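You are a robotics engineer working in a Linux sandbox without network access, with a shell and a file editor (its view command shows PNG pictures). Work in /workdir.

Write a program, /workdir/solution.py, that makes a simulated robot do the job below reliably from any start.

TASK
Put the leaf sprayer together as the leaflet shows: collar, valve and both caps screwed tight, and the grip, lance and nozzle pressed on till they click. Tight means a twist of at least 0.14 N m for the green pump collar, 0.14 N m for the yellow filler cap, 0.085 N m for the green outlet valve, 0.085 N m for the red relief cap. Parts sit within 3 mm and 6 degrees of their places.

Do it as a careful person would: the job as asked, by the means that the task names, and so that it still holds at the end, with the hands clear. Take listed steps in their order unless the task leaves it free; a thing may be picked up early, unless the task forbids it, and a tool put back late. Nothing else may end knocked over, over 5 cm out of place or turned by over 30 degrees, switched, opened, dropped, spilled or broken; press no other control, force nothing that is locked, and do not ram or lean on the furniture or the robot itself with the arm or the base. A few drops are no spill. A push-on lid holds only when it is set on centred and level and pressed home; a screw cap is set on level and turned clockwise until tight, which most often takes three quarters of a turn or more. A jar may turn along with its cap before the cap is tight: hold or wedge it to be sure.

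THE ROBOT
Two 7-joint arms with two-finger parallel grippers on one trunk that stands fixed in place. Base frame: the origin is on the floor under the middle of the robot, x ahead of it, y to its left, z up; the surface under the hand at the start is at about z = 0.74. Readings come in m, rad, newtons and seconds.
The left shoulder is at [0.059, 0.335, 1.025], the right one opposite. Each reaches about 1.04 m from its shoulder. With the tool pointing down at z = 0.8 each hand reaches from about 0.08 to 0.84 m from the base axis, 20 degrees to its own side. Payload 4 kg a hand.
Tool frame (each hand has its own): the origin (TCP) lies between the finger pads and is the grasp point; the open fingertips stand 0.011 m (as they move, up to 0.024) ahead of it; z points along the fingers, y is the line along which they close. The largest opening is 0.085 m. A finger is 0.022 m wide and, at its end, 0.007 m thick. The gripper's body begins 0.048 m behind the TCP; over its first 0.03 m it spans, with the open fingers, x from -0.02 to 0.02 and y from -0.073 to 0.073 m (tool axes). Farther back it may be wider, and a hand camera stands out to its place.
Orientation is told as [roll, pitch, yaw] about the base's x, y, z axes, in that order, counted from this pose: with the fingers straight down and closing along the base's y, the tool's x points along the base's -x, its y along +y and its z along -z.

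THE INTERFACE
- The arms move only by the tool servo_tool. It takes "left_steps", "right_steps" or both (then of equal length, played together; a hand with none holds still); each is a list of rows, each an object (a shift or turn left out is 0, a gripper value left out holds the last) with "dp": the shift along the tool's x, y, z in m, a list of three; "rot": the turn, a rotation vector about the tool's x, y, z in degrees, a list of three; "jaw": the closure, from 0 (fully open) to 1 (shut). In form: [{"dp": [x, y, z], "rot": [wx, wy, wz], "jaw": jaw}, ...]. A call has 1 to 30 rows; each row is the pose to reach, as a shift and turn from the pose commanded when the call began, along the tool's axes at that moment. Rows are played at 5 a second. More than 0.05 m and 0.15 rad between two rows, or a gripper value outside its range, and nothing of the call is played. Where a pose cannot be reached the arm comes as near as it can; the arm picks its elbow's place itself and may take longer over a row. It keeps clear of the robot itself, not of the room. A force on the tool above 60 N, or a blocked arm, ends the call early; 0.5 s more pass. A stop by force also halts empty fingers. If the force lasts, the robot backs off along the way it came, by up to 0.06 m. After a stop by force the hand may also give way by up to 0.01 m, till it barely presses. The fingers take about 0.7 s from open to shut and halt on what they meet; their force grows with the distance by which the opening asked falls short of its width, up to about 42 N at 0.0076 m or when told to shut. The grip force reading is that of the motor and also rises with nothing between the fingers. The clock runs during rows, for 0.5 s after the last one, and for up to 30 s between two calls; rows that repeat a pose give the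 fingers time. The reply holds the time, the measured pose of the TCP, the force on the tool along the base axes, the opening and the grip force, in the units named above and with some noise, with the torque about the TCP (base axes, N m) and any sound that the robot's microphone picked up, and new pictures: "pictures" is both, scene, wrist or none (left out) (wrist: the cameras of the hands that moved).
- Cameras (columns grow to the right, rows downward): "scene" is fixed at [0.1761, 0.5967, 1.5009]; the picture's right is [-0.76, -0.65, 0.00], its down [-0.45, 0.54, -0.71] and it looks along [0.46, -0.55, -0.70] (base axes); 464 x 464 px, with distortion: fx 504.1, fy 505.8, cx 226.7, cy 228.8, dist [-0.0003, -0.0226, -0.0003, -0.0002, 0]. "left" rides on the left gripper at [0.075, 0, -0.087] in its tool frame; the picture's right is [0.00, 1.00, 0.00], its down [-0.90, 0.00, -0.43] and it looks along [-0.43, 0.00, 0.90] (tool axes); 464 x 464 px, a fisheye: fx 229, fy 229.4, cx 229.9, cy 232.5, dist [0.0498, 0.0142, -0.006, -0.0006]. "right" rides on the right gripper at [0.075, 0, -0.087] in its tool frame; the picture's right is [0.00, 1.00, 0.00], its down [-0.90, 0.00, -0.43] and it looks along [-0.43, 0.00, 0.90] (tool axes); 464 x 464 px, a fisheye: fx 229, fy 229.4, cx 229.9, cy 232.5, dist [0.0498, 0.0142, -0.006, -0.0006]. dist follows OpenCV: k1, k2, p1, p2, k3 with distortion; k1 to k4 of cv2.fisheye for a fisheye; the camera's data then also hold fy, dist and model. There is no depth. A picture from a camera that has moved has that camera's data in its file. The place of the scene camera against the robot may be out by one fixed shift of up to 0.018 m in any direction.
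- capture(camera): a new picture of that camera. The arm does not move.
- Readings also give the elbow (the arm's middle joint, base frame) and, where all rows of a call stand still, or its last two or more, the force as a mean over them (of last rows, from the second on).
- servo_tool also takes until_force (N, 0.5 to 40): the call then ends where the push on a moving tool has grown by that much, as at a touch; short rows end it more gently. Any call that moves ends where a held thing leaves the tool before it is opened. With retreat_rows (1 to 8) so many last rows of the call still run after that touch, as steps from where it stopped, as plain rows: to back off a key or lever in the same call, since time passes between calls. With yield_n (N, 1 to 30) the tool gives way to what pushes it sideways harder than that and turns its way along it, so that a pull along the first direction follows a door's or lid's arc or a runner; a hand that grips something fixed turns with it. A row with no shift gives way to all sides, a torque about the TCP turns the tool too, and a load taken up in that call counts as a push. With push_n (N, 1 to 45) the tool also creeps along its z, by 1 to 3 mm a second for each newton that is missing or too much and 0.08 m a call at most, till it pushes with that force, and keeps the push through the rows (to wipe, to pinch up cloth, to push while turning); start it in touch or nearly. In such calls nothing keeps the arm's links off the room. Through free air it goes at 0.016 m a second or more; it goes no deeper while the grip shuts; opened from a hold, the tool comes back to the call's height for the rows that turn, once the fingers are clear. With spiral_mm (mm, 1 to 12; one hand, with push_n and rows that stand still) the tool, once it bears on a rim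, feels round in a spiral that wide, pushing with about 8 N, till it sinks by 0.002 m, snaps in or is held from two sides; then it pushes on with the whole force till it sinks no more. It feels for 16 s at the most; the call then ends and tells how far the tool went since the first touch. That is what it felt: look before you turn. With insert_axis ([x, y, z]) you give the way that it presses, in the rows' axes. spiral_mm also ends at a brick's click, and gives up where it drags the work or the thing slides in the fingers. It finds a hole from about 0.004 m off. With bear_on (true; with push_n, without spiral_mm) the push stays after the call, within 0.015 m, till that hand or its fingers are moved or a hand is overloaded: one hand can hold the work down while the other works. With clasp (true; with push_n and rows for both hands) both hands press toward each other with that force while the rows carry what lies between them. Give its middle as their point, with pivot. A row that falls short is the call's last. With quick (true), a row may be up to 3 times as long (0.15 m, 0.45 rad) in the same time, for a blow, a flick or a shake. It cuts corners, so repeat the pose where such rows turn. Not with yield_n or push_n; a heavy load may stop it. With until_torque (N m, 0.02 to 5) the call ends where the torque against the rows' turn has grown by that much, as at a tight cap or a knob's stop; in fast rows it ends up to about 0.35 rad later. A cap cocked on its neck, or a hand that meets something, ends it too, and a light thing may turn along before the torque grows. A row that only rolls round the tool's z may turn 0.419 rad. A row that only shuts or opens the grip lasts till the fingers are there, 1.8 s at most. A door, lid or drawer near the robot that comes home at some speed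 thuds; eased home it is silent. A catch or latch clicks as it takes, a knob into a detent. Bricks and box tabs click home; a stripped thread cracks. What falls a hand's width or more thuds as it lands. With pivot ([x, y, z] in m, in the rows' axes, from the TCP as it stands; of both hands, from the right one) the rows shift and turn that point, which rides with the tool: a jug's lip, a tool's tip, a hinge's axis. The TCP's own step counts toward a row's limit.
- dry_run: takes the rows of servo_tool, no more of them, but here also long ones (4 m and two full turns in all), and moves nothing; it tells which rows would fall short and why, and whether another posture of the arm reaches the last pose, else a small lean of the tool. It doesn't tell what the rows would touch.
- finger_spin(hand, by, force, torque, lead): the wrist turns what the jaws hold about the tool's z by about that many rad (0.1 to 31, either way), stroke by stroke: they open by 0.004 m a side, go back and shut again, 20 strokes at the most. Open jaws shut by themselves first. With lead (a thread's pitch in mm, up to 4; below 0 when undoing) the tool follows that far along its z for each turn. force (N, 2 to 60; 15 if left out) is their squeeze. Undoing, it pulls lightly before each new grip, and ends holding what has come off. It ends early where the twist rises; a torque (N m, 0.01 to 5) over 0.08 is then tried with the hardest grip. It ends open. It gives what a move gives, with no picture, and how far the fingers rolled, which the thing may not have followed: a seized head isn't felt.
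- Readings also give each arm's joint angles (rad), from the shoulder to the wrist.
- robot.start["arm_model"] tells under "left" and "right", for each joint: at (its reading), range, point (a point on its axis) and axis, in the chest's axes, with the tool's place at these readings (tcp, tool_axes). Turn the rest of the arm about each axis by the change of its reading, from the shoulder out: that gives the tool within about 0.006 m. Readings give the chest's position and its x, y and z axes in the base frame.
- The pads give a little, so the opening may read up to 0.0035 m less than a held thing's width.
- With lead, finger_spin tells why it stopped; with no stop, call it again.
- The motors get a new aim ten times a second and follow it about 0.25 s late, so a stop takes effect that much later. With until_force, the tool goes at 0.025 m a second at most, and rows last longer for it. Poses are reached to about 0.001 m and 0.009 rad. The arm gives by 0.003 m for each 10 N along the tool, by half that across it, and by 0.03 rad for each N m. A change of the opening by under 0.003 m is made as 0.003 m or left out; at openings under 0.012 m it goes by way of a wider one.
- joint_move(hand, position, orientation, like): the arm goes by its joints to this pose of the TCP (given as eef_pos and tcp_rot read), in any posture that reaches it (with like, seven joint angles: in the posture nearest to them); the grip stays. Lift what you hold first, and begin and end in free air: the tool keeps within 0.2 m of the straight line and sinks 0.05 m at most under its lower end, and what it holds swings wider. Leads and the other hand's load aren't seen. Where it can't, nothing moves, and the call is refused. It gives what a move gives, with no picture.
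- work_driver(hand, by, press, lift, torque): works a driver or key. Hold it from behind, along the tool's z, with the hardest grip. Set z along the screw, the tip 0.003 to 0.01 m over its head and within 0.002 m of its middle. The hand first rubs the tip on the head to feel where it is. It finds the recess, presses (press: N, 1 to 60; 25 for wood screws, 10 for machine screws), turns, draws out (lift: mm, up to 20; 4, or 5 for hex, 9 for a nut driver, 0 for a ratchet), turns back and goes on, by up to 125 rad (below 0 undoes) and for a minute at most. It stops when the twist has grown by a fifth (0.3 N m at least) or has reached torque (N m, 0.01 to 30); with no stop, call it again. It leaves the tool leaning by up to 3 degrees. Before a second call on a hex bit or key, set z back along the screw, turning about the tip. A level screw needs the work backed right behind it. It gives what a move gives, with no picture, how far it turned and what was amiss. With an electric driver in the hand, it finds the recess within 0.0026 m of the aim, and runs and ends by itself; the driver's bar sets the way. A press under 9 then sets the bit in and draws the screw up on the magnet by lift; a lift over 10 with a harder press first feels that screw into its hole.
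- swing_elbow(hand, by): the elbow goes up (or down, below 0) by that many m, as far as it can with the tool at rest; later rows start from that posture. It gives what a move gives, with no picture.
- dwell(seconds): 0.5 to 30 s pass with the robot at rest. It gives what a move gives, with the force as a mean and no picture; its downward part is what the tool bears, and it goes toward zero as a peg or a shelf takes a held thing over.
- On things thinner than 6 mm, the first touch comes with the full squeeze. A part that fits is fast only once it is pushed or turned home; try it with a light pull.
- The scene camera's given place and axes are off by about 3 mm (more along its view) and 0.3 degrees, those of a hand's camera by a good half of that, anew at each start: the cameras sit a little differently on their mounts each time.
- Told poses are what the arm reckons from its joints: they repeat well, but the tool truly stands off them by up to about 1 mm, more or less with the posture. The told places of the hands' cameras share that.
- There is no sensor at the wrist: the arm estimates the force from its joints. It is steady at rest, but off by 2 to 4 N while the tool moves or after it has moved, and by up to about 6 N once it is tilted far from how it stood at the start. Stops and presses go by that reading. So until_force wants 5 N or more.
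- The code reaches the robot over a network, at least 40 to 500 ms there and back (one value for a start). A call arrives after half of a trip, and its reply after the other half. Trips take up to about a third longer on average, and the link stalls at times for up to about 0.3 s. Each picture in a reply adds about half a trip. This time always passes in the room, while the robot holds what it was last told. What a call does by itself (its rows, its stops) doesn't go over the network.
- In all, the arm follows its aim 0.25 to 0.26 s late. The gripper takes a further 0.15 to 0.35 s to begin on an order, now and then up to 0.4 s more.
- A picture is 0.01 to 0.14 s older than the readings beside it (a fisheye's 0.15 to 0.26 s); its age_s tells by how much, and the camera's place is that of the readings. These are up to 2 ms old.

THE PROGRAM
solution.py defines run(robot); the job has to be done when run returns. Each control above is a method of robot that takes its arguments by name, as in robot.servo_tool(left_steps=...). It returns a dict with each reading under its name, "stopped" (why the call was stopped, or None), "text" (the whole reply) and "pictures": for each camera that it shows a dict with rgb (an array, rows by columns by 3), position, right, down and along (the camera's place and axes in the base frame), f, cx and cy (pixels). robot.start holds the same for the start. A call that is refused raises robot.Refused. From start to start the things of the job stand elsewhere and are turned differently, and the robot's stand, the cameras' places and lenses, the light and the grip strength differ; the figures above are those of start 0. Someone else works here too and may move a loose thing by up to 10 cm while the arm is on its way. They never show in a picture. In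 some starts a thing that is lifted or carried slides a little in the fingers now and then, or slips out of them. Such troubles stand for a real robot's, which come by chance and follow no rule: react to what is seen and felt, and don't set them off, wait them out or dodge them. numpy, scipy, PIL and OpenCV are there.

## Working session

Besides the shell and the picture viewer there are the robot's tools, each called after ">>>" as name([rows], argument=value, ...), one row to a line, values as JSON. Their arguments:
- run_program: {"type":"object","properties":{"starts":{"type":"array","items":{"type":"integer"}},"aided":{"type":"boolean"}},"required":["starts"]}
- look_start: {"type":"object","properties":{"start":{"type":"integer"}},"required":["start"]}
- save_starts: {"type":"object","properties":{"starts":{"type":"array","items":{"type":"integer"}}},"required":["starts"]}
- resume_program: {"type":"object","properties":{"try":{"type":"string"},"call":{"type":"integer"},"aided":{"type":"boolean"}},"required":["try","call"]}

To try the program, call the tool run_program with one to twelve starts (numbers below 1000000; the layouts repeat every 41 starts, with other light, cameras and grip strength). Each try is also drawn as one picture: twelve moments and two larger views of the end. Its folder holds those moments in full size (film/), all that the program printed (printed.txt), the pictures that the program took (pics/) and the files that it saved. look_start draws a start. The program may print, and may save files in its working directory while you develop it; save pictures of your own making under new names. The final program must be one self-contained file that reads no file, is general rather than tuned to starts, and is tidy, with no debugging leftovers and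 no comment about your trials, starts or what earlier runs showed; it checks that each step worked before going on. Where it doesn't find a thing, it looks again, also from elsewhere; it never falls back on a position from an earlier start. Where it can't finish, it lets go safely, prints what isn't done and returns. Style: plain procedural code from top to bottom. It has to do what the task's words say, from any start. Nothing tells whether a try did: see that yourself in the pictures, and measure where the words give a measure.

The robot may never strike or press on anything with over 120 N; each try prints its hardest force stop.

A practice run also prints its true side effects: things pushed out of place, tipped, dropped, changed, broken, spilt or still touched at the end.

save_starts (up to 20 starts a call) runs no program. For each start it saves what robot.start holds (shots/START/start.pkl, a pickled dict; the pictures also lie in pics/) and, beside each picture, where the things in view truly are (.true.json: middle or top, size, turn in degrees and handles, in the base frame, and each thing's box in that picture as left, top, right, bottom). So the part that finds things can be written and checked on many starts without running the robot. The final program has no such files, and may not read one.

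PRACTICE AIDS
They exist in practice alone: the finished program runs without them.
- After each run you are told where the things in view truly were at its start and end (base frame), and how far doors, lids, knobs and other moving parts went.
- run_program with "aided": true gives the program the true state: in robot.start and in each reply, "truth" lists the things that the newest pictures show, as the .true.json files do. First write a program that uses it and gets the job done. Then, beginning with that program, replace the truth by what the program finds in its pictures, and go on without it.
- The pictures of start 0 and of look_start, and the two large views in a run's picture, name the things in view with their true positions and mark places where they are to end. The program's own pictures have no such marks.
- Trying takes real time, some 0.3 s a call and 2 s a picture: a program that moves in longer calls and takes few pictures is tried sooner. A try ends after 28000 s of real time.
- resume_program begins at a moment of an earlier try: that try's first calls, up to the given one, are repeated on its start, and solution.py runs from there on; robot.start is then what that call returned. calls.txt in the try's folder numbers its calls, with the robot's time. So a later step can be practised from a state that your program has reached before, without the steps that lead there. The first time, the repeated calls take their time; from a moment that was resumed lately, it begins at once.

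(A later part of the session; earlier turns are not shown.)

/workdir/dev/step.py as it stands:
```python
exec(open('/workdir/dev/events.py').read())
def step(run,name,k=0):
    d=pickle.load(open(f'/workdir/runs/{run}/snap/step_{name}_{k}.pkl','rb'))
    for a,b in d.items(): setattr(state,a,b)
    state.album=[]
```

```bash
cd /workdir && cat src/f_find.py src/g_look.py
```

```text
# ---------------------------------------------------------------- finding things in pictures

def assembly():
    return {"tank": np.eye(4), **state.mounted}


def balance_white(pictures):
    """Takes the brighter part of the tank's top for white."""
    top = carry(state.tank, [(x, y, TANK_HEIGHT) for x in (-46, -38, 38, 46) for y in (-88, -75, -30, 30, 75, 88)])
    seen = []
    for picture in pictures:
        pixels = project(picture, top)
        keep = in_frame(picture, pixels) & ~hidden(picture.hands, camera(picture)[:3, 3], top, 3)
        seen.append(shades(picture, pixels[None])[0, keep])
    seen = np.vstack(seen)
    if len(seen) > 8:
        state.white[pictures[0].hand] *= np.median(seen[seen.min(1) >= np.percentile(seen.min(1), 60)], axis=0)


def search_tank(pictures):
    """Looks for the tank's white oblong in a view from above that is made of the pictures. Gives its pose or None."""
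    grid = np.stack(np.meshgrid(np.arange(330, 950, 6), np.arange(-480, 480, 6), BOARD_TOP + TANK_HEIGHT), -1)[:, :, 0]
    votes, views = np.zeros((2, *grid.shape[:2]), np.float32)
    for picture in pictures:
        pixels = project(picture, grid)
        covered = hidden(picture.hands, camera(picture)[:3, 3], grid.reshape(-1, 3), 2).reshape(votes.shape)
        valid = in_frame(picture, pixels) & ~covered
        votes += valid * (2 * likeness("white", shades(picture, pixels)) - 1)
        views += valid
    guesses, patch = [], np.stack(np.meshgrid(*[np.arange(-150, 151, 6)] * 2, 0), -1)[:, :, 0]
    for yaw in range(0, 180, 6):
        beyond = (abs(patch @ turn(Z, yaw)[:3, :3]) - [60, 100, 99]).max(-1)
        match = cv2.filter2D(votes / np.maximum(views, 1), -1, np.float32((beyond < 0) * 1.6 - (beyond < 24) * 0.6))
        at = np.unravel_index(match.argmax(), match.shape)
        guesses.append((match[at], pose(grid[at] - TANK_HEIGHT * Z) @ turn(Z, yaw)))
    found = [fit(assembly(), T @ turn(Z, flip), pictures, NOTHING, [15, 15, 0.5, 0.1, 0.1, 8], reaches=(14, 10, 6, 4, 2))
             for _, T in sorted(guesses, key=lambda g: -g[0])[:2] for flip in (0, 180)]
    scores = [support(assembly(), T, pictures, NOTHING) for T in found]
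    return found[np.argmax(scores)] if max(scores) > 0.45 else None


@functools.lru_cache(None)
def resting_ways(name):
    """The ways in which a part can rest on a flat top: its tilt, and the height of its middle."""
    z, r = np.array([(s[k], s[2 - 3 * k]) for s in PARTS[name]["sections"] for k in (0, 1)]).T
    if name in ("ball", "seal"):
        return [(0, height(name) / 2)]
    tilts = np.radians(np.arange(181))[:, None]
    above = (r * np.sin(tilts) - (z - np.average(z, weights=r ** 2)) * np.cos(tilts)).max(1)
    low = np.flatnonzero(above == ndimage.minimum_filter1d(above, 9))
    return [(int(t), (r * np.sin(tilts[t]) - (z - height(name) / 2) * np.cos(tilts[t])).max()) for t in low]


def at_rest(name, way, place, yaw, spin=0):
    """The pose of a part that rests in this way with its middle above the place."""
    return pose(place + way[1] * Z) @ turn(Z, yaw) @ turn(Y, way[0]) @ turn(Z, spin) @ pose(-height(name) / 2 * Z)


def resting_poses(name, place, count=12):
    for way in resting_ways(name):
        lying, sided = 0 < way[0] < 180, name == "nozzle"
        for yaw in np.linspace(0, 360, count, endpoint=False) if lying or sided else [0]:
            for spin in (79, -79) if lying and sided else [0]:
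                yield at_rest(name, way, place, yaw, spin)


def patches(name, picture, blockers):
    """The patches in the picture that could be the part: their solid angles and the places of the floor under them."""
    coloured = [(s, colour) for s, colour in zip(PARTS[name]["sections"], PARTS[name]["colours"]) if colour]
    sizes = sum(2 * (s[1] - s[0]) * s[2] for s, _ in coloured), np.pi * max(s[2] for s, _ in coloured) ** 2
    mask = np.uint8(likeness(coloured[0][1], picture.rgb / state.white[picture.hand]) > 0.5)
    _, _, stats, centres = cv2.connectedComponentsWithStats(cv2.morphologyEx(mask, cv2.MORPH_CLOSE, np.ones((3, 3))))
    eye, blockers = camera(picture)[:3, 3], np.vstack([picture.hands, blockers])
    for area, centre in zip(stats[1:, 4] / picture.focal.prod(), centres[1:]):
        way = sight(picture, centre) if area > 3e-4 and in_frame(picture, centre) else Z
        for level in (TABLE_TOP, BOARD_TOP, BOARD_TOP + TANK_HEIGHT) if way[2] < -0.3 else ():
            far = (level + 14 - eye[2]) / way[2]
            spot = eye + far * way
            if (250 < spot[0] < 1000 and abs(spot[1]) < 750 and 0.2 * min(sizes) < area * far ** 2 < 2 * sum(sizes)
                    and level in floors_near(spot) and not hidden(blockers, eye, (spot - 25 * way)[None])[0]):
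                yield far, spot - 14 * Z, way


def guesses(name, picture, place, way):
    """Resting poses that put the coloured portion of the part on the line of sight."""
    pieces = [(carry(frame, (s[0] + s[1]) / 2 * Z), (s[1] - s[0]) * s[2])
              for frame, s, colour in turned_pieces(name) if colour != "plain"]
    centre = sum(p * area for p, area in pieces) / sum(area for _, area in pieces)
    eye = camera(picture)[:3, 3]
    for T in resting_poses(name, place):
        for c in carry(T, [centre, (height(name) - 4) * Z][:1 + (T[2, 2] > 0.99 and height(name) > 50)]):
            yield shifted(T, eye + way * (c[2] - eye[2]) / way[2] - c)


def end_for_end(name, T, pictures):
    """Whether a cap lies the other way round than T has it: its open end is dark in the middle, its top is not."""
    bore, radius, vote = PARTS[name]["holes"][0][1], PARTS[name]["sections"][0][2], 0
    for picture in pictures:
        eye = camera(picture)[:3, 3]
        for z, side in ((0, -1), (height(name), 1)):
            rings = [circle(T, z, r, "")[0] for r in (0.6 * bore, (bore + radius) / 2)]
            toward = eye - carry(T, z * Z)
            facing = side * T[:3, 2] @ unit(toward)
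            covered = hidden(np.vstack([picture.hands, screens(name)]), eye, rings[1]).mean()
            if facing > 0.25 and covered < 0.2 and in_frame(picture, project(picture, rings[1])).all():
                inner, outer = (np.median(shades(picture, project(picture, ring)[None]).max(2)) for ring in rings)
                vote += side * np.clip(0.77 - inner / (outer + 1e-3), -0.25, 0.25) * facing / (toward @ toward)
    return vote > 0


def fit_resting(name, T, pictures, reaches):
    """Fits a part that rests on a flat top, beginning with the resting pose that is nearest to T."""
    centre, yaw, swivel = middle(name, T), heading(T[:3, 2]), 0.1 if name == "ball" else 10
    way = min(resting_ways(name), key=lambda w: abs(w[0] - angle(T[:3, 2], Z)))
    place = np.r_[centre[:2], min(floors_near(centre, 5), key=lambda z: abs(z + way[1] - centre[2]))]
    T = at_rest(name, way, place, yaw, heading(at_rest(name, way, place, yaw)[:3, :3].T @ T[:3, 0]))
    slack = [5, 5, 0.1, swivel if 0 < way[0] < 180 else 0.1, 0.1, swivel]
    return fit({name: np.eye(4)}, T, pictures, screens(name), slack, pose(middle(name, T)) @ turn(Z, yaw), reaches)


def measure(name, T, pictures):
    """Fits a loose part to the pictures, both freely and as resting on a flat top. Gives the best score and pose."""
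    things, blockers, swivel = {name: np.eye(4)}, screens(name), 0.1 if name == "ball" else 10
    free = fit(things, T, pictures, blockers, [8, 8, 2, swivel, swivel, 2 * swivel], pose(middle(name, T)))
    length = 10 + height(name) / 2 * np.hypot(*free[:2, 2]) + PARTS[name]["sections"][0][2]
    on_an_edge = len(set(floors_near(middle(name, free), length))) > 1
    fits = [free, fit_resting(name, free, pictures, (5, 3, 2, 1.5)), fit_resting(name, T, pictures, (9, 6, 3, 2, 1.5))]
    solid = np.vstack([floors(), placed(state.tank, tank_solids()[:1]), stands() if height(name) < 80 else NOTHING])
    scores = np.array([[support(things, U, pictures, blockers, in_colour) for in_colour in (True, False)] for U in fits])
    scores[0] *= 0.94 if on_an_edge else 0.8
    scores[[clearance(solid, carry(U, part_skin(name))) < -2.5 for U in fits]] *= 0.7
    best = scores.sum(1).argmax()
    T = fits[best]
    if name == "seal" and T[2, 2] < 0 or name == "red cap" and end_for_end(name, T, pictures):
        T = T @ pose(height(name) * Z) @ turn(X, 180)
    return scores[best][0], T


def best_views(name, T, pictures, count=4):
    blockers = screens(name)
    return sorted(pictures, key=lambda p: -share_shown({name: np.eye(4)}, T, p, blockers)
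                  / np.linalg.norm(camera(p)[:3, 3] - T[:3, 3]))[:count]


def candidates(name, pictures):
    """Scores and poses for all that might be the part in the pictures."""
    blockers, groups = screens(name), []
    spots = [(*patch, picture) for picture in pictures for patch in patches(name, picture, blockers)]
    for _, place, way, picture in sorted(spots, key=lambda s: s[0]):
        group = next((g for g in groups if np.linalg.norm(g[0][1] - place) < 22), None)
        if group is None:
            groups.append([(picture, place, way)])
        else:
            group.append((picture, place, way))
    likely = [[state.board @ pose((x, y, 0))] for x, y, _, _ in STANDS if height(name) > 80]
    for group in groups:
        likely.append([])
        for picture, place, way in group[:2]:
            rough = [(overlap(name, T, picture, blockers), T) for T in guesses(name, picture, place, way)]
            likely[-1] += [T for score, T in sorted(rough, key=lambda r: r[0])[-4:] + rough[:1] if score > 0.15]
    ranked = []
    for poses in filter(None, likely):
        views = best_views(name, poses[0], pictures, 3)
        rough = [(np.mean([overlap(name, T, p, blockers) for p in views]), T) for T in poses]
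        ranked.append(sorted(rough, key=lambda r: -r[0]))
    for group in sorted(ranked, key=lambda g: -g[0][0])[:5]:
        tried = []
        for score, T in group:
            alike = any(gap(T, U)[1] < 20 and gap(T, U)[0] < 6 for U in tried)
            if score > 0.1 and not alike and (len(tried) < 3 or T[2, 2] > 0.99):
                tried.append(T)
                yield measure(name, T, best_views(name, T, pictures))


def doubt(name, T):
    """Each time that a part could not be taken at a place counts against its being there."""
    return 0.12 * sum(np.linalg.norm(place - middle(name, T)) < 15 for place in state.misses[name])


def search_parts(names, pictures):
    """Looks for the loose parts in the pictures and notes where they lie. The least doubtful part chooses first."""
    found = {name: sorted(((score - doubt(name, T), T) for score, T in candidates(name, pictures)), key=lambda c: -c[0])
             for name in names}
    while True:
        for name, options in found.items():
            taken = [placed(T, part_solids(n)) for n, T in state.loose.items()]
            options[:] = [(score, T) for score, T in options if score > 0.42 and name not in state.loose
                          and clearance(np.vstack(taken + [NOTHING]), carry(T, part_skin(name))) > -3]
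        leads = {name: options[0][0] - max([0.3] + [score for score, T in options if gap(T, options[0][1])[0] > 120])
                 for name, options in found.items() if options}
        if not leads:
            return
        name = max(leads, key=leads.get)
        state.loose[name] = found[name][0][1]


# ---------------------------------------------------------------- looking round

def photograph(hand):
    return developed(hand, state.robot.capture(camera=hand)["pictures"][hand])


def view(target, distance, hands=HANDS, unlike=(), slope=0):
    """Takes a hand to where it sees the target, if possible not as in the pictures unlike. Gives a list of pictures."""
    choice = viewpoint(np.array(target, float), distance, hands, [camera(p)[:3, 3] for p in unlike], slope)
    if not choice:
        return []
    travel(*choice)
    return [photograph(choice[0])]


def carried():
    """The solids of what the hands hold."""
    return np.vstack([NOTHING] + [placed(measured(h) @ H, part_solids(name)) for h, (name, H) in state.held.items()])


def track_tank(picture, guesses=()):
    """Updates the tank's pose from a picture that shows it about where it was, or at one of the guesses. False if not.

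    A view from the side tells the distance badly, so it serves only to check that the tank has stood still.
    """
    things, held = assembly(), carried()
    starts = [shifted(T, (BOARD_TOP - T[2, 3]) * Z) for T in (state.tank, *guesses)]
    fits = [fit(things, T, [picture], held, [6, 6, 0.7, 0.1, 0.1, 4], reaches=(10, 6, 3, 2, 1.5)) for T in starts]
    score, T = max(((support(things, T, [picture], held), T) for T in fits), key=lambda f: f[0])
    if angle(camera(picture)[:3, 2], -Z) > 45 and not guesses:
        T = fit(things, starts[0], [picture], held, [0.2, 0.2, 0.7, 0.05, 0.05, 0.2], reaches=(3, 2, 1.5))
        if support(things, T, [picture], held) < score - 0.15:
            return False
    if score > 0.45:
        state.tank = pose(T[:3, 3]) @ turn(Z, heading(T[:3, 0]))
    return score > 0.45


def find_tank(hands=HANDS):
    """Looks for the tank from high above, from one place after the other. Gives the last picture."""
    pictures = []
    for target in ((600, -50), (560, -200), (560, 150), (700, -100), (480, 0)):
        pictures += view((*target, BOARD_TOP + TANK_HEIGHT), 200, hands, pictures)
        T = search_tank(pictures) if pictures else None
        if T is not None:
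            state.tank = T
            return pictures[-1]
    raise Trouble("the tank is not to be seen")


def calibrate(hand):
    """Looks at the tank from three sides to learn the camera's white and its true place on the hand."""
    pictures = []
    for _ in range(3):
        pictures += view(carry(state.tank, 115 * Z), 55, [hand], pictures)
        if pictures and not track_tank(pictures[-1]):
            raise Trouble("the tank is not where it was")
    if len(pictures) > 1:
        balance_white(pictures)
        state.tank = fit(assembly(), shifted(state.tank, (BOARD_TOP - state.tank[2, 3]) * Z), pictures, NOTHING,
                         [6, 6, 0.5, 0.05, 0.05, 4], reaches=(6, 4, 3, 2, 1.5, 1.5), calibrate=True)
    return pictures


def survey():
    """Finds the tank, the board under it and the loose parts."""
    first = [developed(hand, state.reading["pictures"][hand]) for hand in HANDS]
    for picture in first:
        state.white[picture.hand] = np.float32([1.04, 1, 0.93]) * np.percentile(picture.rgb[..., 0], 97)
    state.tank = search_tank(first)
    if state.tank is None:
        find_tank()
    state.board = state.tank
    state.at_work = "left"
    for hand, side in (("right", -1), ("left", 1)):
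        for attempt in range(3):
            try:
                state.album += calibrate(hand)
                break
            except Trouble:
                find_tank()
        if gap(state.board, state.tank)[0] < 12:
            state.board = state.tank
        for x, y in ((130, 90), (70, 330), (-130, 330), (-150, 90)):
            state.album += view(carry(state.board, (x, side * y, 0)), 210, [hand])
    search_parts(list(PARTS), state.album)


def search_round(name, near):
    """Looks for a part in ever wider circles round a place, and then over the whole table. True if it is found."""
    state.loose.pop(name, None)
    state.album, state.lost[name] = [], near
    places = [near] * 2 + [carry(state.board, (x, y, 0)) for x in (-150, 110, -300) for y in (-330, -110, 110, 330)]
    for place in sorted(places, key=lambda p: np.linalg.norm(p - near)):
        state.album += view((*place[:2], floor_under(place)), 190, unlike=state.album[-1:] if place is near else ())
        if state.album:
            track_tank(state.album[-1])
            search_parts([name], state.album[-3:])
        if name in state.loose:
            return True
    return False


def look_closely(name, picture):
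    """Measures a loose part anew in a picture from nearby. False if it is not about where it was."""
    T, things, blockers = state.loose[name], {name: np.eye(4)}, screens(name)
    earlier = [p for p in best_views(name, T, state.album, 3) if support(things, T, [p], blockers) > 0.4]
    state.album.append(picture)
    T = measure(name, T, [picture] + earlier)[1]
    T = fit(things, T, [picture], blockers, [1.5, 1.5, 0.1, 0.3, 0.3, 3], pose(middle(name, T)), (3, 2, 1.5))
    if support(things, T, [picture], blockers) + overlap(name, T, picture, blockers) / 2 < 0.58:
        return False
    state.loose[name] = spun_like(name, T, state.loose[name])
    return True


def look_in_hand(hand, picture, margin):
    """Measures how the part sits in the fingers. That it has slid far has to fit the picture better by the margin."""
    name, H = state.held[hand]
    tool, things, swivel = measured(hand), {name: np.eye(4)}, 0.1 if name == "ball" else 1
    level = unit(np.cross(tool[:3, 1], Z))
    contact = pose(carry(tool, (tip(opening(hand)) - 6) * Z), np.c_[level, tool[:3, 1], np.cross(level, tool[:3, 1])])
    near = fit(things, tool @ H, [picture], NOTHING, [0.3, 0.5, 1, 0.3 * swivel, 0.3 * swivel, swivel], contact, (3, 2, 1.5))
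    far = fit(things, tool @ H, [picture], NOTHING, [3, 1, 4, swivel, 9 * swivel, 3 * swivel], contact,
              (16, 12, 9, 6, 4, 3, 2, 1.5))
    away = unit(middle(name, near) - camera(picture)[:3, 3])
    scores = [max(support(things, shifted(T, by * away), [picture], NOTHING, False) for by in (0, 2)) for T in (near, far)]
    state.held[hand] = name, spun_like(name, inverse(tool) @ (far if scores[1] > scores[0] + margin else near), H)


def relocate_tank(hands=HANDS):
    """Looks at the tank from above where it was, and searches for it if it is not there. Gives a picture of it."""
    pictures = view(carry(state.tank, 115 * Z), 110, hands)
    return pictures[0] if pictures and track_tank(pictures[0]) else find_tank(hands)


def look_at_rod(pictures):
    """The plunger leans in the barrel till the collar is on: measures which way. False if it is not there."""
    things, foot = {"plunger": np.eye(4)}, state.tank @ on_neck("plunger", PARTS["plunger"]["rest"]) @ pose(5 * Z)
    blockers = placed(state.tank, tank_solids("plunger"))
    leans = [(way, lean) for lean in (0.5, 2, 3.5, 5, 6.5, 8) for way in np.linspace(0, 360, int(4 * lean), endpoint=False)]
    poses = [foot @ turn(Z, way) @ turn(Y, lean) @ pose(-5 * Z) for way, lean in leans]
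    poses = sorted(poses, key=lambda T: -support(things, T, pictures, blockers))[:5]
    poses = [fit(things, T, pictures, blockers, [0.4, 0.4, 1, 2, 2, 0.1], foot, (3, 2, 1.5)) for T in poses]
    score, T = max(((support(things, T, pictures, blockers), T) for T in poses), key=lambda f: f[0])
    state.mounted["plunger"] = inverse(state.tank) @ T
    return score > 0.4


def look_at_seat(name, pictures):
    """Whether the pictures show a part sitting on its neck, level and low enough."""
    things, blockers = {name: np.eye(4)}, placed(state.tank, tank_solids(name))
    seat = state.tank @ state.mounted[name]
    T = fit(things, seat, pictures, blockers, [0.5, 0.5, 4, 1.5, 1.5, 10], seat @ pose(height(name) / 2 * Z))
    return support(things, T, pictures, blockers) > 0.38 and -7 < T[2, 3] - seat[2, 3] < 4.5 and angle(T[:3, 2], Z) < 12
```

```bash
cd /workdir && cat src/h_plan.py; ps aux | grep -c python; ls -la /tmp/x/all19.txt; cat dev/e_all.py; nproc
```

```text
# ---------------------------------------------------------------- choosing grasps

def band_grasps(name, z0, z1, width, lean, depth):
    """The shallowest grasps at this lean that touch half, three quarters and all of a band, with their prices."""
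    full, across = min(z1 - z0 - 1, 16), depth * np.sin(np.radians(lean))
    axis, wanted = np.arange(z0 + 0.25, z1, 0.5)[:, None] * Z, [max(share * full, 4.5) for share in (0.5, 0.75, 1)]
    solids = part_hull(name)[:-len(SPOUT) if name == "nozzle" else None]
    levels = np.arange(z0 - 8, z1 + 8) if abs(lean) > 90 or z1 < height(name) / 1.9 else np.arange(z1 + 8, z0 - 8, -1)
    for level in levels:
        G = pose((-across, 17.55 * (name == "seal"), level)) @ turn(Y, lean) @ DOWNWARD @ pose(-tip(width) * Z)
        x, _, z = carry(inverse(G), axis).T
        contact = 0.5 * ((abs(x) < 10) & (z < tip(width) - 0.5) & (z > tip(width) - 36)).sum()
        if wanted and contact >= wanted[0]:
            wanted = [length for length in wanted if length > contact]
            if all(clearance(solids, carry(G, hand_shape(width + 1)[1]) + by * Z, 1) > -0.1 for by in (-1, 1)):
                price = 5 * max(1 - contact / full, 0) + abs(lean) / 16 + (depth == 1)
                yield SimpleNamespace(price=price, lean=lean, pose=G, width=width)


@functools.lru_cache(None)
def grasps(name):
    """The ways to hold a part, cheapest first: the tool's lean from the part's axis, its pose in the part's frame, its opening.

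    The seal is pinched by its wall, all else across its axis.
    """
    found = []
    for lean in [0] + [sign * a for a in (4, 8, 16, 24, 34, 45, 56, 68, 80, 90, 120, 135, 150) for sign in (1, -1)]:
        for depth in (1, 4, 7, 11) if abs(lean) > 30 else (4,):
            for band in PARTS[name]["bands"]:
                found += band_grasps(name, *band, PARTS[name]["width"], lean, depth)
    return sorted([g for g in found if name != "seal" or abs(g.lean) < 30], key=lambda g: g.price)


@functools.lru_cache(None)
def odd_grasps(name):
    """Ways to hold a part that serve only to get it out of a tight spot: by any of its sections, or end to end."""
    found, length = [], round(height(name))
    if name in ("seal", "ball"):
        return found
    for z0, z1, radius in (s for s in PARTS[name]["sections"] if len(s) == 3):
        for z in np.arange(z0, z1 - 7, 20):
            for lean in (0, 24, -24, 56, -56, 90, -90, 120, -120):
                found += list(band_grasps(name, z, min(z + 20, z1), round(2 * radius), lean, 3))[-1:]
    if length < 65:
        G = pose(length / 2 * Z) @ turn(X, 90) @ DOWNWARD @ pose((4 - tip(length)) * Z)
        found.append(SimpleNamespace(price=7, lean=90, pose=G, width=length))
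    return sorted(found, key=lambda g: g.price)


def backed(T, by):
    return T @ pose(-by * Z)


def slant(tool):
    return angle(tool[:3, 2], -Z)


def crowding(T, width, extra, solids, own=NOTHING, bold=False):
    """A price for how near the hand comes to things as it opens by extra at T and backs away; None if it touches."""
    shut, wide = (hand_shape(width + by, 0 if bold else 4)[1] for by in (1, extra))
    floor, things = solids[:2], solids[2:]
    room = 8
    for U, points in ((T, shut), (T, wide), (backed(T, 18), wide), (backed(T, 40), wide)):
        seen = carry(U, points)
        if clearance(floor, seen, 2) < 0.7 or clearance(own, seen, 2) < (-0.2 if points is shut else 1.5):
            return None
        room = min(room, clearance(things, seen, 8))
        if room < (0 if bold else 1.2):
            return None
    return (8 - room) / (2 if bold else 5)


def spins(T, G):
    """The grasp G turned round the axis of a part at T: turns and tool poses, without those from below."""
    lying = abs(T[2, 2]) < 0.8
    for spin in heading(-T[2, :3]) * lying + np.arange(0, 360, 15):
        tool = T @ turn(Z, spin) @ G
        if tool[2, 2] < 0.1:
            yield spin, tool


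def placings(hand, G, width, targets):
    """The tool poses within reach that bring a part, held in the grasp G, to one of the targets."""
    found = [SimpleNamespace(target=t, spin=spin, tool=tool, width=width, q=posture(hand, tool), checked=False)
             for t in targets for spin, tool in ([(0, t.pose @ G)] if t.fixed else spins(t.pose, G))]
    return [place for place in found if place.q is not None]


def room_to_place(hand, place, solids):
    """The price of the crowding where a part is set down; None if the hand cannot do it."""
    tool, rise = place.tool, place.target.rise
    if reachable(hand, [tool, backed(tool, 45), shifted(tool, rise * Z)]) is None:
        return None
    for up in np.arange(10, rise, 15):
        if clearance(solids, carry(shifted(tool, up * Z), hand_shape(place.width)[1]), 3) < 2:
            return None
    return crowding(tool, place.width, 7, solids)


def best_placing(hand, places, q, solids, limit=np.inf):
    """The price and the placing that is cheapest from the posture q; no placing if none is under the limit."""
    best = None
    for price, place in sorted(((effort(hand, p.q, q) + p.target.price, p) for p in places), key=lambda p: p[0]):
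        if price >= limit:
            break
        if not place.checked:
            place.checked, place.crowding = True, room_to_place(hand, place, solids)
        if place.crowding is not None and price + place.crowding < limit:
            limit, best = price + place.crowding, place
    return limit, best


def plan_move(name, choices, targets, bold):
    """The best hand, grasp and opening with which to take a loose part to one of the targets, or None.

    A target has the part's lowest pose, the height from which it is lowered there, a price, and whether its turn is fixed.
    A bold plan does without the room that is otherwise kept in reserve.
    """
    P, solids, best, limit = state.loose[name], obstacles(name), None, np.inf
    own, sided = placed(P, part_hull(name)), name == "nozzle"
    for grasp in choices:
        tools = [(spin, tool) for spin, tool in spins(P, grasp.pose) if slant(tool) < 66] if grasp.price + 0.5 < limit else []
        for hand in HANDS:
            base = grasp.price + 0.8 * (state.at_work == other(hand))
            picks = [(spin, tool, posture(hand, tool, beyond=0.8 * bold)) for spin, tool in tools]
            picks = [(base + effort(hand, q) + slant(tool) / 25, spin, tool, q) for spin, tool, q in picks if q is not None]
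            places, taken = None, 0
            for price, spin, tool, q in sorted(picks, key=lambda p: p[0]):
                if taken == (8 if sided else 2) or price >= limit:
                    break
                if reachable(hand, [tool, backed(tool, 45), shifted(tool, 35 * Z)], 0.8 * bold) is None:
                    continue
                G = turn(Z, spin) @ grasp.pose
                if sided or places is None:
                    places = placings(hand, G, grasp.width, targets)
                for extra in (16, 9) if places else ():
                    tight = crowding(tool, grasp.width, extra, solids, own, bold)
                    if tight is not None:
                        taken, price = taken + 1, price + tight + (extra < 16)
                        rest, place = best_placing(hand, places, q, solids, limit - price)
                        if place:
                            limit = price + rest
                            best = SimpleNamespace(hand=hand, grasp=G, width=grasp.width, extra=extra, targets=targets)
                        break
    return best


def plan_place(hand, targets):
    """The best placing for what the hand holds, or None."""
    name, H = state.held[hand]
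    return best_placing(hand, placings(hand, inverse(H), state.width, targets), joints(hand), obstacles(name))[1]


def neck_targets(name):
    part = PARTS[name]
    low = (part["rest"] if "twist" in part else part.get("home", part["rest"])) + part["drop"]
    return [SimpleNamespace(pose=state.tank @ on_neck(name, low), rise=part["mouth"] + HOVER - low, price=0,
                            fixed=name == "nozzle", final=True)]


def free_places(count):
    """Clear spots on the table or the board, in front of the tank where both arms reach."""
    things = obstacles()[2:]
    places = [np.array([x, y, floor_under((x, y, 0))]) for x in range(400, 620, 20) for y in range(-300, 301, 25)]
    places = [p for p in places if len(set(floors_near(p, 50))) == 1 and p[2] <= BOARD_TOP]
    merits = np.minimum(distances(things, np.array(places) + 10 * Z).min(0), 110) - [np.hypot(p[0] - 480, p[1]) / 8 for p in places]
    chosen = []
    for k in np.argsort(-merits):
        if len(chosen) < count and all(np.linalg.norm(places[k] - p) > 90 for p in chosen):
            chosen.append(places[k])
    return chosen


def stopovers(name, lying):
    """Targets at which a part can be set down, to be taken up again in a better grasp."""
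    radius = max(s[2] for s in PARTS[name]["sections"])
    if lying:
        poses = [(at_rest(name, (90, radius + up), place, yaw), up / 3)
                 for place in free_places(2) for yaw in (130, 180, 230) for up in (1, 9)]
    else:
        poses = [(pose(place + Z), 0) for place in free_places(3)]
    return [SimpleNamespace(pose=T, rise=HOVER, price=price, fixed=False, final=False) for T, price in poses]


def plan_fetch(name):
    """A plan that takes a loose part to its neck, or else to a stopover; None if there is none."""
    upright, lying = stopovers(name, False), stopovers(name, True)
    tries = [(grasps, targets, bold) for bold in (False, True) for targets in (neck_targets(name), upright, lying)]
    for choices, targets, bold in tries + [(odd_grasps, lying + upright, True)]:
        plan = plan_move(name, choices(name), targets, bold)
        if plan:
            return plan
    return None


def plan_stroke(name):
    """The best hand and grasp to turn a cap, the turn at which to begin, and how far the hand can go clockwise."""
    P, solids, best = state.tank @ on_neck(name, PARTS[name]["home"]), obstacles(name), None
    for grasp in grasps(name):
        base = grasp.price + abs(grasp.lean) / 16
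        if abs(grasp.lean) > 30 or best and base + 1 >= best.price:
            continue
        tools = [P @ turn(Z, yaw) @ grasp.pose for yaw in range(0, 360, 10)]
        postures = {hand: [reachable(hand, [tool, backed(tool, 40)]) for tool in tools] for hand in HANDS}
        clear = [any(postures[hand][k] is not None for hand in HANDS)
                 and all(clearance(solids, carry(tool, hand_shape(grasp.width + extra)[1]), 4) > 3 for extra in (0, 9))
                 for k, tool in enumerate(tools)]
        for hand in HANDS:
            run = []
            for k in range(72, -1, -1):
                q = postures[hand][k % 36]
                usable = q is not None and abs(q[5]) > 0.4 and clear[k % 36] and k > 0
                if run and not (usable and abs(q - run[-1][1]).max() < 0.4):
                    span = 10 * (run[0][0] - run[-1][0])
                    price = base + 300 / (span + 1) + 0.8 * (state.at_work == other(hand))
                    if span >= 30 and (not best or price < best.price):
                        best = SimpleNamespace(price=price, hand=hand, grasp=grasp.pose, yaw=10 * run[0][0], span=span)
                    run = []
                if usable:
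                    run.append((k, q))
    return best
5
-rw-r--r-- 1 agent agent 0 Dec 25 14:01 /tmp/x/all19.txt
"""e_all.py pattern [patch]: the whole survey search on logged pictures against the truth."""
exec(open('/workdir/dev/step.py').read())
if len(sys.argv)>2: exec(open(sys.argv[2]).read())
for d in sorted(glob.glob('/workdir/runs/%s/snap/step_seal_0.pkl'%sys.argv[1])):
    run=d.split('/')[3]; step(run,'seal'); ks=[int(k) for k in re.findall(r'picture (\d+)',open(f'/workdir/runs/{run}/log.txt').read().split('MOUNT')[0])][2:]
    P=[pic(run,k) for k in ks]; truth={}
    for k in [1,2]+ks: truth.update(pickle.load(open(f'/workdir/runs/{run}/snap/{k:03d}.pkl','rb'))['truth'])
    state.loose={}; state.misses={n:[] for n in PARTS}; t=time.time(); search_parts(list(PARTS),P); out=[]
    for n in PARTS:
        if n not in state.loose: out.append('MISSING '+n)
        elif TRUE[n] in truth:
            e,a,b=err(n,state.loose[n],truth[TRUE[n]])
            if np.linalg.norm(e)>4.5+2*(n=='valve') or abs(a-b)>8 and n not in('ball','seal'): out.append('%s %s %.0f/%d'%(n,e.round(),a,b))
    print(run,'%.0fs'%(time.time()-t),*out,flush=True)
2
```

```bash
cd /workdir; ps aux | grep python | head; cat /tmp/x/all19.txt; cat dev/log.py; cat dev/show.sh; cat dev/step.py; cat dev/ed.py; cat dev/final.py; cat dev/pics.py
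```

```text
agent     7744  0.0  0.0   4320  2672 ?        S    14:02   0:00 grep python
019_start0 44s


# ---- development logging
import pickle, time, traceback, copy, os
np.set_printoptions(suppress=True, precision=1, linewidth=200)
TRUE={'seal':'pump seal','barrel':'pump barrel','ball':'valve ball','plunger':'pump plunger','collar':'green pump collar','grip':'black pump grip','poppet':'relief poppet','strainer':'filler strainer','red cap':'red relief cap','yellow cap':'yellow filler cap','dip tube':'dip tube','valve':'green outlet valve','lance':'brass lance','filter':'nozzle filter','nozzle':'orange nozzle'}
D=SimpleNamespace(f=None,n=0,pic=0,truth={},depth=0,step='')
def L(*a):
    if D.f is None: D.f=open('log.txt','a')
    D.f.write('%6.1f '%state.reading['time']+' '*D.depth+' '.join(str(x) for x in a)+'\n'); D.f.flush()
def snapshot(): return {k:v for k,v in vars(state).items() if k not in('robot','album','reading')}|{'reading':{k:v for k,v in state.reading.items() if k not in('pictures',)}}
class Spy:
    def __init__(s,r): s.r=r; s.Refused=r.Refused; s.start=r.start
    def __getattr__(s,c):
        def call(**k):
            r=getattr(s.r,c)(**k); D.n+=1
            if r.get('truth'): D.truth={t['name']:t for t in r['truth']}
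            if c=='capture': return r
            h=k.get('hand') or ('left' if 'left_steps' in k else 'right' if 'right_steps' in k else state.at_work or 'left')
            old,state.reading=state.reading,r; T=measured(h)
            p=carry(inverse(state.tank),T[:3,3]) if state.tank is not None else T[:3,3]
            L('#%d'%D.n,c[:5],h[0],len(k.get(h+'_steps',[])),{a:b for a,b in k.items() if a.startswith(('until','push','spir'))} or '','p',p,'sl %.0f yaw %.1f'%(slant(T),heading(T[:3,1])),'F',force(h),'Tz %.2f'%r[h+'_ft_torque'][2],'w %.1f'%opening(h),'q',joints(h)[[1,2,5,6]],
              'HEARD %s'%r['heard'] if r.get('heard') else '','STOP '+r['stopped'][:150] if r['stopped'] else '')
            if r['stopped']: open('stops.txt','a').write('#%d %s\n'%(D.n,r['text']))
            return r
        return call
def tdiff(name,T):
    t=D.truth.get(TRUE[name])
    if not t or T is None: return ''
    return 'err %s tilt %.0f/%d'%(carry(T,[7*(name=='nozzle'),0,height(name)/2])-np.array(t['centre'])*1000,angle(T[:3,2],Z),t['tilt'])+(' yaw %.0f/%d'%(heading(T[:3,0]),t['yaw']) if name=='nozzle' else '')
def ttank():
    t=D.truth.get('sprayer tank')
    return t and pose([t['centre'][0]*1000,t['centre'][1]*1000,BOARD_TOP])@turn(Z,t['yaw']+90)@pose((0,25.5,0))
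def tseat(name):
    t=D.truth.get(TRUE[name]); K=ttank()
    return '' if not t or K is None else 'TRUE seat %s tilt %d relyaw %d'%(carry(inverse(K),np.array(t['centre'])*1000)-[*PARTS[name]['neck'],height(name)/2],t['tilt'],rel(name)[0])
def rel(name):
    t,k=D.truth.get(TRUE[name]),D.truth.get('sprayer tank')
    return t and k and (wrapped(t['yaw']-k['yaw']),k['yaw'],round(t['centre'][2]*1000-BOARD_TOP-height(name)/2,1))
def wrap(fn,after=None,enter=False):
    f=globals()[fn]
    def g(*a,**k):
        if enter: L('>',fn,*[x for x in a if isinstance(x,(str,int,float))]); D.depth+=1
        t=time.process_time()
        try: r=f(*a,**k)
        except Trouble as e: L('TROUBLE in',fn,e); raise
        finally: D.depth-=enter
        if after: L(fn,after(r,*a),'cpu %.1f'%(time.process_time()-t))
        return r
    globals()[fn]=g
_dev=developed
def developed(hand,shot):
    p=_dev(hand,shot); D.pic+=1; p.id=D.pic; os.makedirs('snap',exist_ok=True)
    pickle.dump(dict(snapshot(),picture=dict(vars(p),rgb=np.uint8(p.rgb)),truth=D.truth,step=D.step),open('snap/%03d.pkl'%D.pic,'wb')); L('picture',D.pic); return p
_sup=support
def support(*a): D.sup=_sup(*a); return D.sup
def _tank(r,*a):
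    K=ttank(); return '%s sup %.2f at %s %.1f'%(r,D.sup,state.tank[:3,3],heading(state.tank[:3,0]))+('' if K is None else ' err %s %.1f'%(state.tank[:3,3]-K[:3,3],wrapped(heading(state.tank[:3,0])-heading(K[:3,0]))))
wrap('track_tank',_tank)
wrap('look_closely',lambda r,n,p:'%s sup %.2f %s'%(r,D.sup,tdiff(n,state.loose[n])))
_lih=look_in_hand
def look_in_hand(h,p,m):
    n,H=state.held[h]; r=_lih(h,p,m); H2=state.held[h][1]; c=(tip(state.width)-6)*Z; M=H2@inverse(H)
    L('look_in_hand','sup %.2f'%support({n:np.eye(4)},measured(h)@H2,[p],NOTHING),'moved',carry(M,c)-c,Rotation.from_matrix(M[:3,:3]).as_rotvec(degrees=True),tdiff(n,measured(h)@H2),'| before',tdiff(n,measured(h)@H)); return r
wrap('look_at_rod',lambda r,p:'%s sup %.2f top %s %s'%(r,D.sup,carry(state.mounted['plunger'],109*Z),tdiff('plunger',state.tank@state.mounted['plunger'])))
_fit=fit
def fit(*a,**k): D.fit=_fit(*a,**k); return D.fit
wrap('look_at_seat',lambda r,n,p:'%s %s tilt %.1f sup %.2f %s'%(r,(inverse(state.tank@state.mounted[n])@D.fit)[:3,3],angle(D.fit[:3,2],Z),D.sup,tseat(n)))
wrap('feel_for_hole',lambda r,h:r,True)
wrap('search_parts',lambda r,ns,p:'missing %s'%[n for n in ns if n not in state.loose])
wrap('plan_move',lambda r,n,c,t,b:r and '%s slant %.0f lean %.0f w %d+%d%s%s'%(r.hand,slant(state.loose[n]@r.grasp),slant(r.grasp),r.width,r.extra,' BOLD'*b,' ODD'*(c is not grasps(n))))
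wrap('plan_stroke',lambda r,n:r and '%s lean %.0f yaw %d span %d'%(r.hand,slant(r.grasp),r.yaw,r.span))
wrap('tank_follows',lambda r,*a:'%.1f turned %.0f rel %s'%(r,state.turned[D.step]+a[2],rel(D.step)))
wrap('lower',lambda r,*a:'z %.1f'%r)
wrap('calibrate',lambda r,h:'%s %s white %s'%(state.mount[h][:3,3],Rotation.from_matrix(state.mount[h][:3,:3]).as_rotvec(degrees=True)*10,state.white[h]))
for fn in 'survey take insert set_down screw stroke check_seat search_round recover put_away park find_tank relocate_tank'.split(): wrap(fn,enter=True)
wrap('press',lambda r,*a:r,True)
wrap('travel')
_mount=mount
def mount(name):
    D.step=name; os.makedirs('snap',exist_ok=True); k=0
    while os.path.exists('snap/step_%s_%d.pkl'%(name,k)): k+=1
    pickle.dump(dict(snapshot(),call=D.n),open('snap/step_%s_%d.pkl'%(name,k),'wb')); L('=== MOUNT',name,'call',D.n); _mount(name)
_run=run
def run(robot):
    t=time.time()
    try:
        _run(Spy(robot))
        if D.truth:
            seen={}; ps=[]
            for k in range(3): ps+=view(carry(state.tank,150*Z),170,unlike=ps,slope=35); seen.update(D.truth)
            D.truth=seen
            for n in state.mounted: L('FINAL',n,tseat(n))
            L('FINAL tank',rel('tank' if 0 else 'collar'))
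            for h in HANDS: park(h)
    except Exception: L(traceback.format_exc()); print(traceback.format_exc()[-600:])
    L('END real %.0f cpu %.0f'%(time.time()-t,time.process_time()))
#!/bin/bash
# show.sh run from to [grep-out]
grep -vE '^ *[0-9.]+ +(picture|> )' runs/$1/log.txt | sed -n "/$2/,/$3/p" | sed "s/stopped in row/row/; s/ ([a-z]* hand): the force on the tool changed.*/ FORCE/; s/ ([a-z]* hand): the torque grew.*/ TORQUE/; s/np.float64//g; s/ cpu 0\.[0-9]//; s/ q \[[^]]*\]//; s/ servo//; s/{'until_\([a-z]\)[a-z]*': \([0-9.]\{1,4\}\)[0-9]*}/u\1\2/; s/  */ /g; s/\[ /[/g" | cut -c1-210
exec(open('/workdir/dev/events.py').read())
def step(run,name,k=0):
    d=pickle.load(open(f'/workdir/runs/{run}/snap/step_{name}_{k}.pkl','rb'))
    for a,b in d.items(): setattr(state,a,b)
    state.album=[]
def sub(f,a,b,n=1):
    f='/workdir/'+f; s=open(f).read(); assert s.count(a)>=1,(f,a); assert n==0 or s.count(a)==n,(f,a,s.count(a)); open(f,'w').write(s.replace(a,b))
def between(f,a,b,new):
    f='/workdir/'+f; s=open(f).read(); i=s.index(a); j=s.index(b,i) if b else len(s); open(f,'w').write(s[:i]+new+s[j:])
import sys,glob,re,numpy as np
HOME={'seal':115,'barrel':35,'ball':39,'plunger':58,'collar':105,'grip':155,'poppet':93,'strainer':70,'red cap':100.4,'yellow cap':101,'dip tube':15,'valve':100,'lance':147,'filter':225,'nozzle':225}
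for f in sorted(glob.glob(f'/workdir/runs/{sys.argv[1]}/log.txt')):
    out=[]; t=open(f).read()
    for n,v,tl,y in re.findall(r'FINAL ([a-z ]+) TRUE seat \[([^]]*)\] tilt (\d+) relyaw (-?\d+)',t):
        v=np.array(v.split(),float); v[2]-=HOME[n]
        if n=='nozzle': v[0]+=7; out.append('nozyaw %s'%y)
        if np.hypot(*v[:2])>(3.3 if n=='valve' else 1.6) or abs(v[2])>1.1 or int(tl)>2: out.append('%s %s tilt %s'%(n,v.round(1).tolist(),tl))
    turned={}; step=None
    for l in t.split('\n'):
        if '=== MOUNT' in l: step=l.split('MOUNT ')[1][0]
        m=re.search(r'tank_follows \S+ turned (\d+)',l)
        if m: turned[step]=int(m[1])
    k=re.search(r'FINAL tank \(\S+ (\S+),',t)
    print(f.split('/')[-2],len(re.findall('FINAL.*TRUE',t)),*out,list(turned.values()),'tank',k and float(k[1])+90,re.findall('END.*',t))
"""pics.py run:pattern ... : shows the pictures taken just before log lines that match, with the model drawn in."""
import sys,re; sys.path.insert(0,'/workdir/dev')
exec(open('/workdir/dev/snap.py').read()); from mont import mont
def before(run,pat):
    k=None;out=[]
    for l in open(f'/workdir/runs/{run}/log.txt'):
        m=re.search(r'picture (\d+)',l)
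        if m: k=int(m[1])
        elif re.search(pat,l): out.append((k,l.strip()))
    return out
def state_of(p,name):
    for h,(n,H) in state.held.items():
        if n==name: return measured(h)@H,NONE
    if name in state.loose: return state.loose[name],screens(name)
    if name in state.mounted: return state.tank@state.mounted[name],NONE
    return None,None
if __name__=='__main__':
    ims=[]
    for a in sys.argv[1:]:
        run,pat=a.split(':',1)
        ks=[(int(k),'') for k in pat.split(',')] if re.fullmatch(r'[\d,]+',pat) else before(run,pat)
        for k,l in ks:
            p=snap(run,k); print(run,k,l[:150]); T,B=state_of(p,p.step)
            im=cv2.resize(np.uint8(p.rgb)[:,:,::-1].copy(),(320,320),interpolation=cv2.INTER_AREA); ims.append(label(im,f'{run[4:]} {k} {p.step}'))
            if T is not None:
                _,px,*_=in_view({p.step:np.eye(4)},T,p,B); c=project(p,middle(p.step,T))
                ims.append(draw(p,{p.step:np.eye(4)},T,B,size=320,half=max(50,np.ptp(px,axis=0).max()/2+20) if len(px) else 80,centre=c))
            else: ims.append(np.zeros((320,320,3),np.uint8))
    mont(ims,4,'/tmp/m.png')
```

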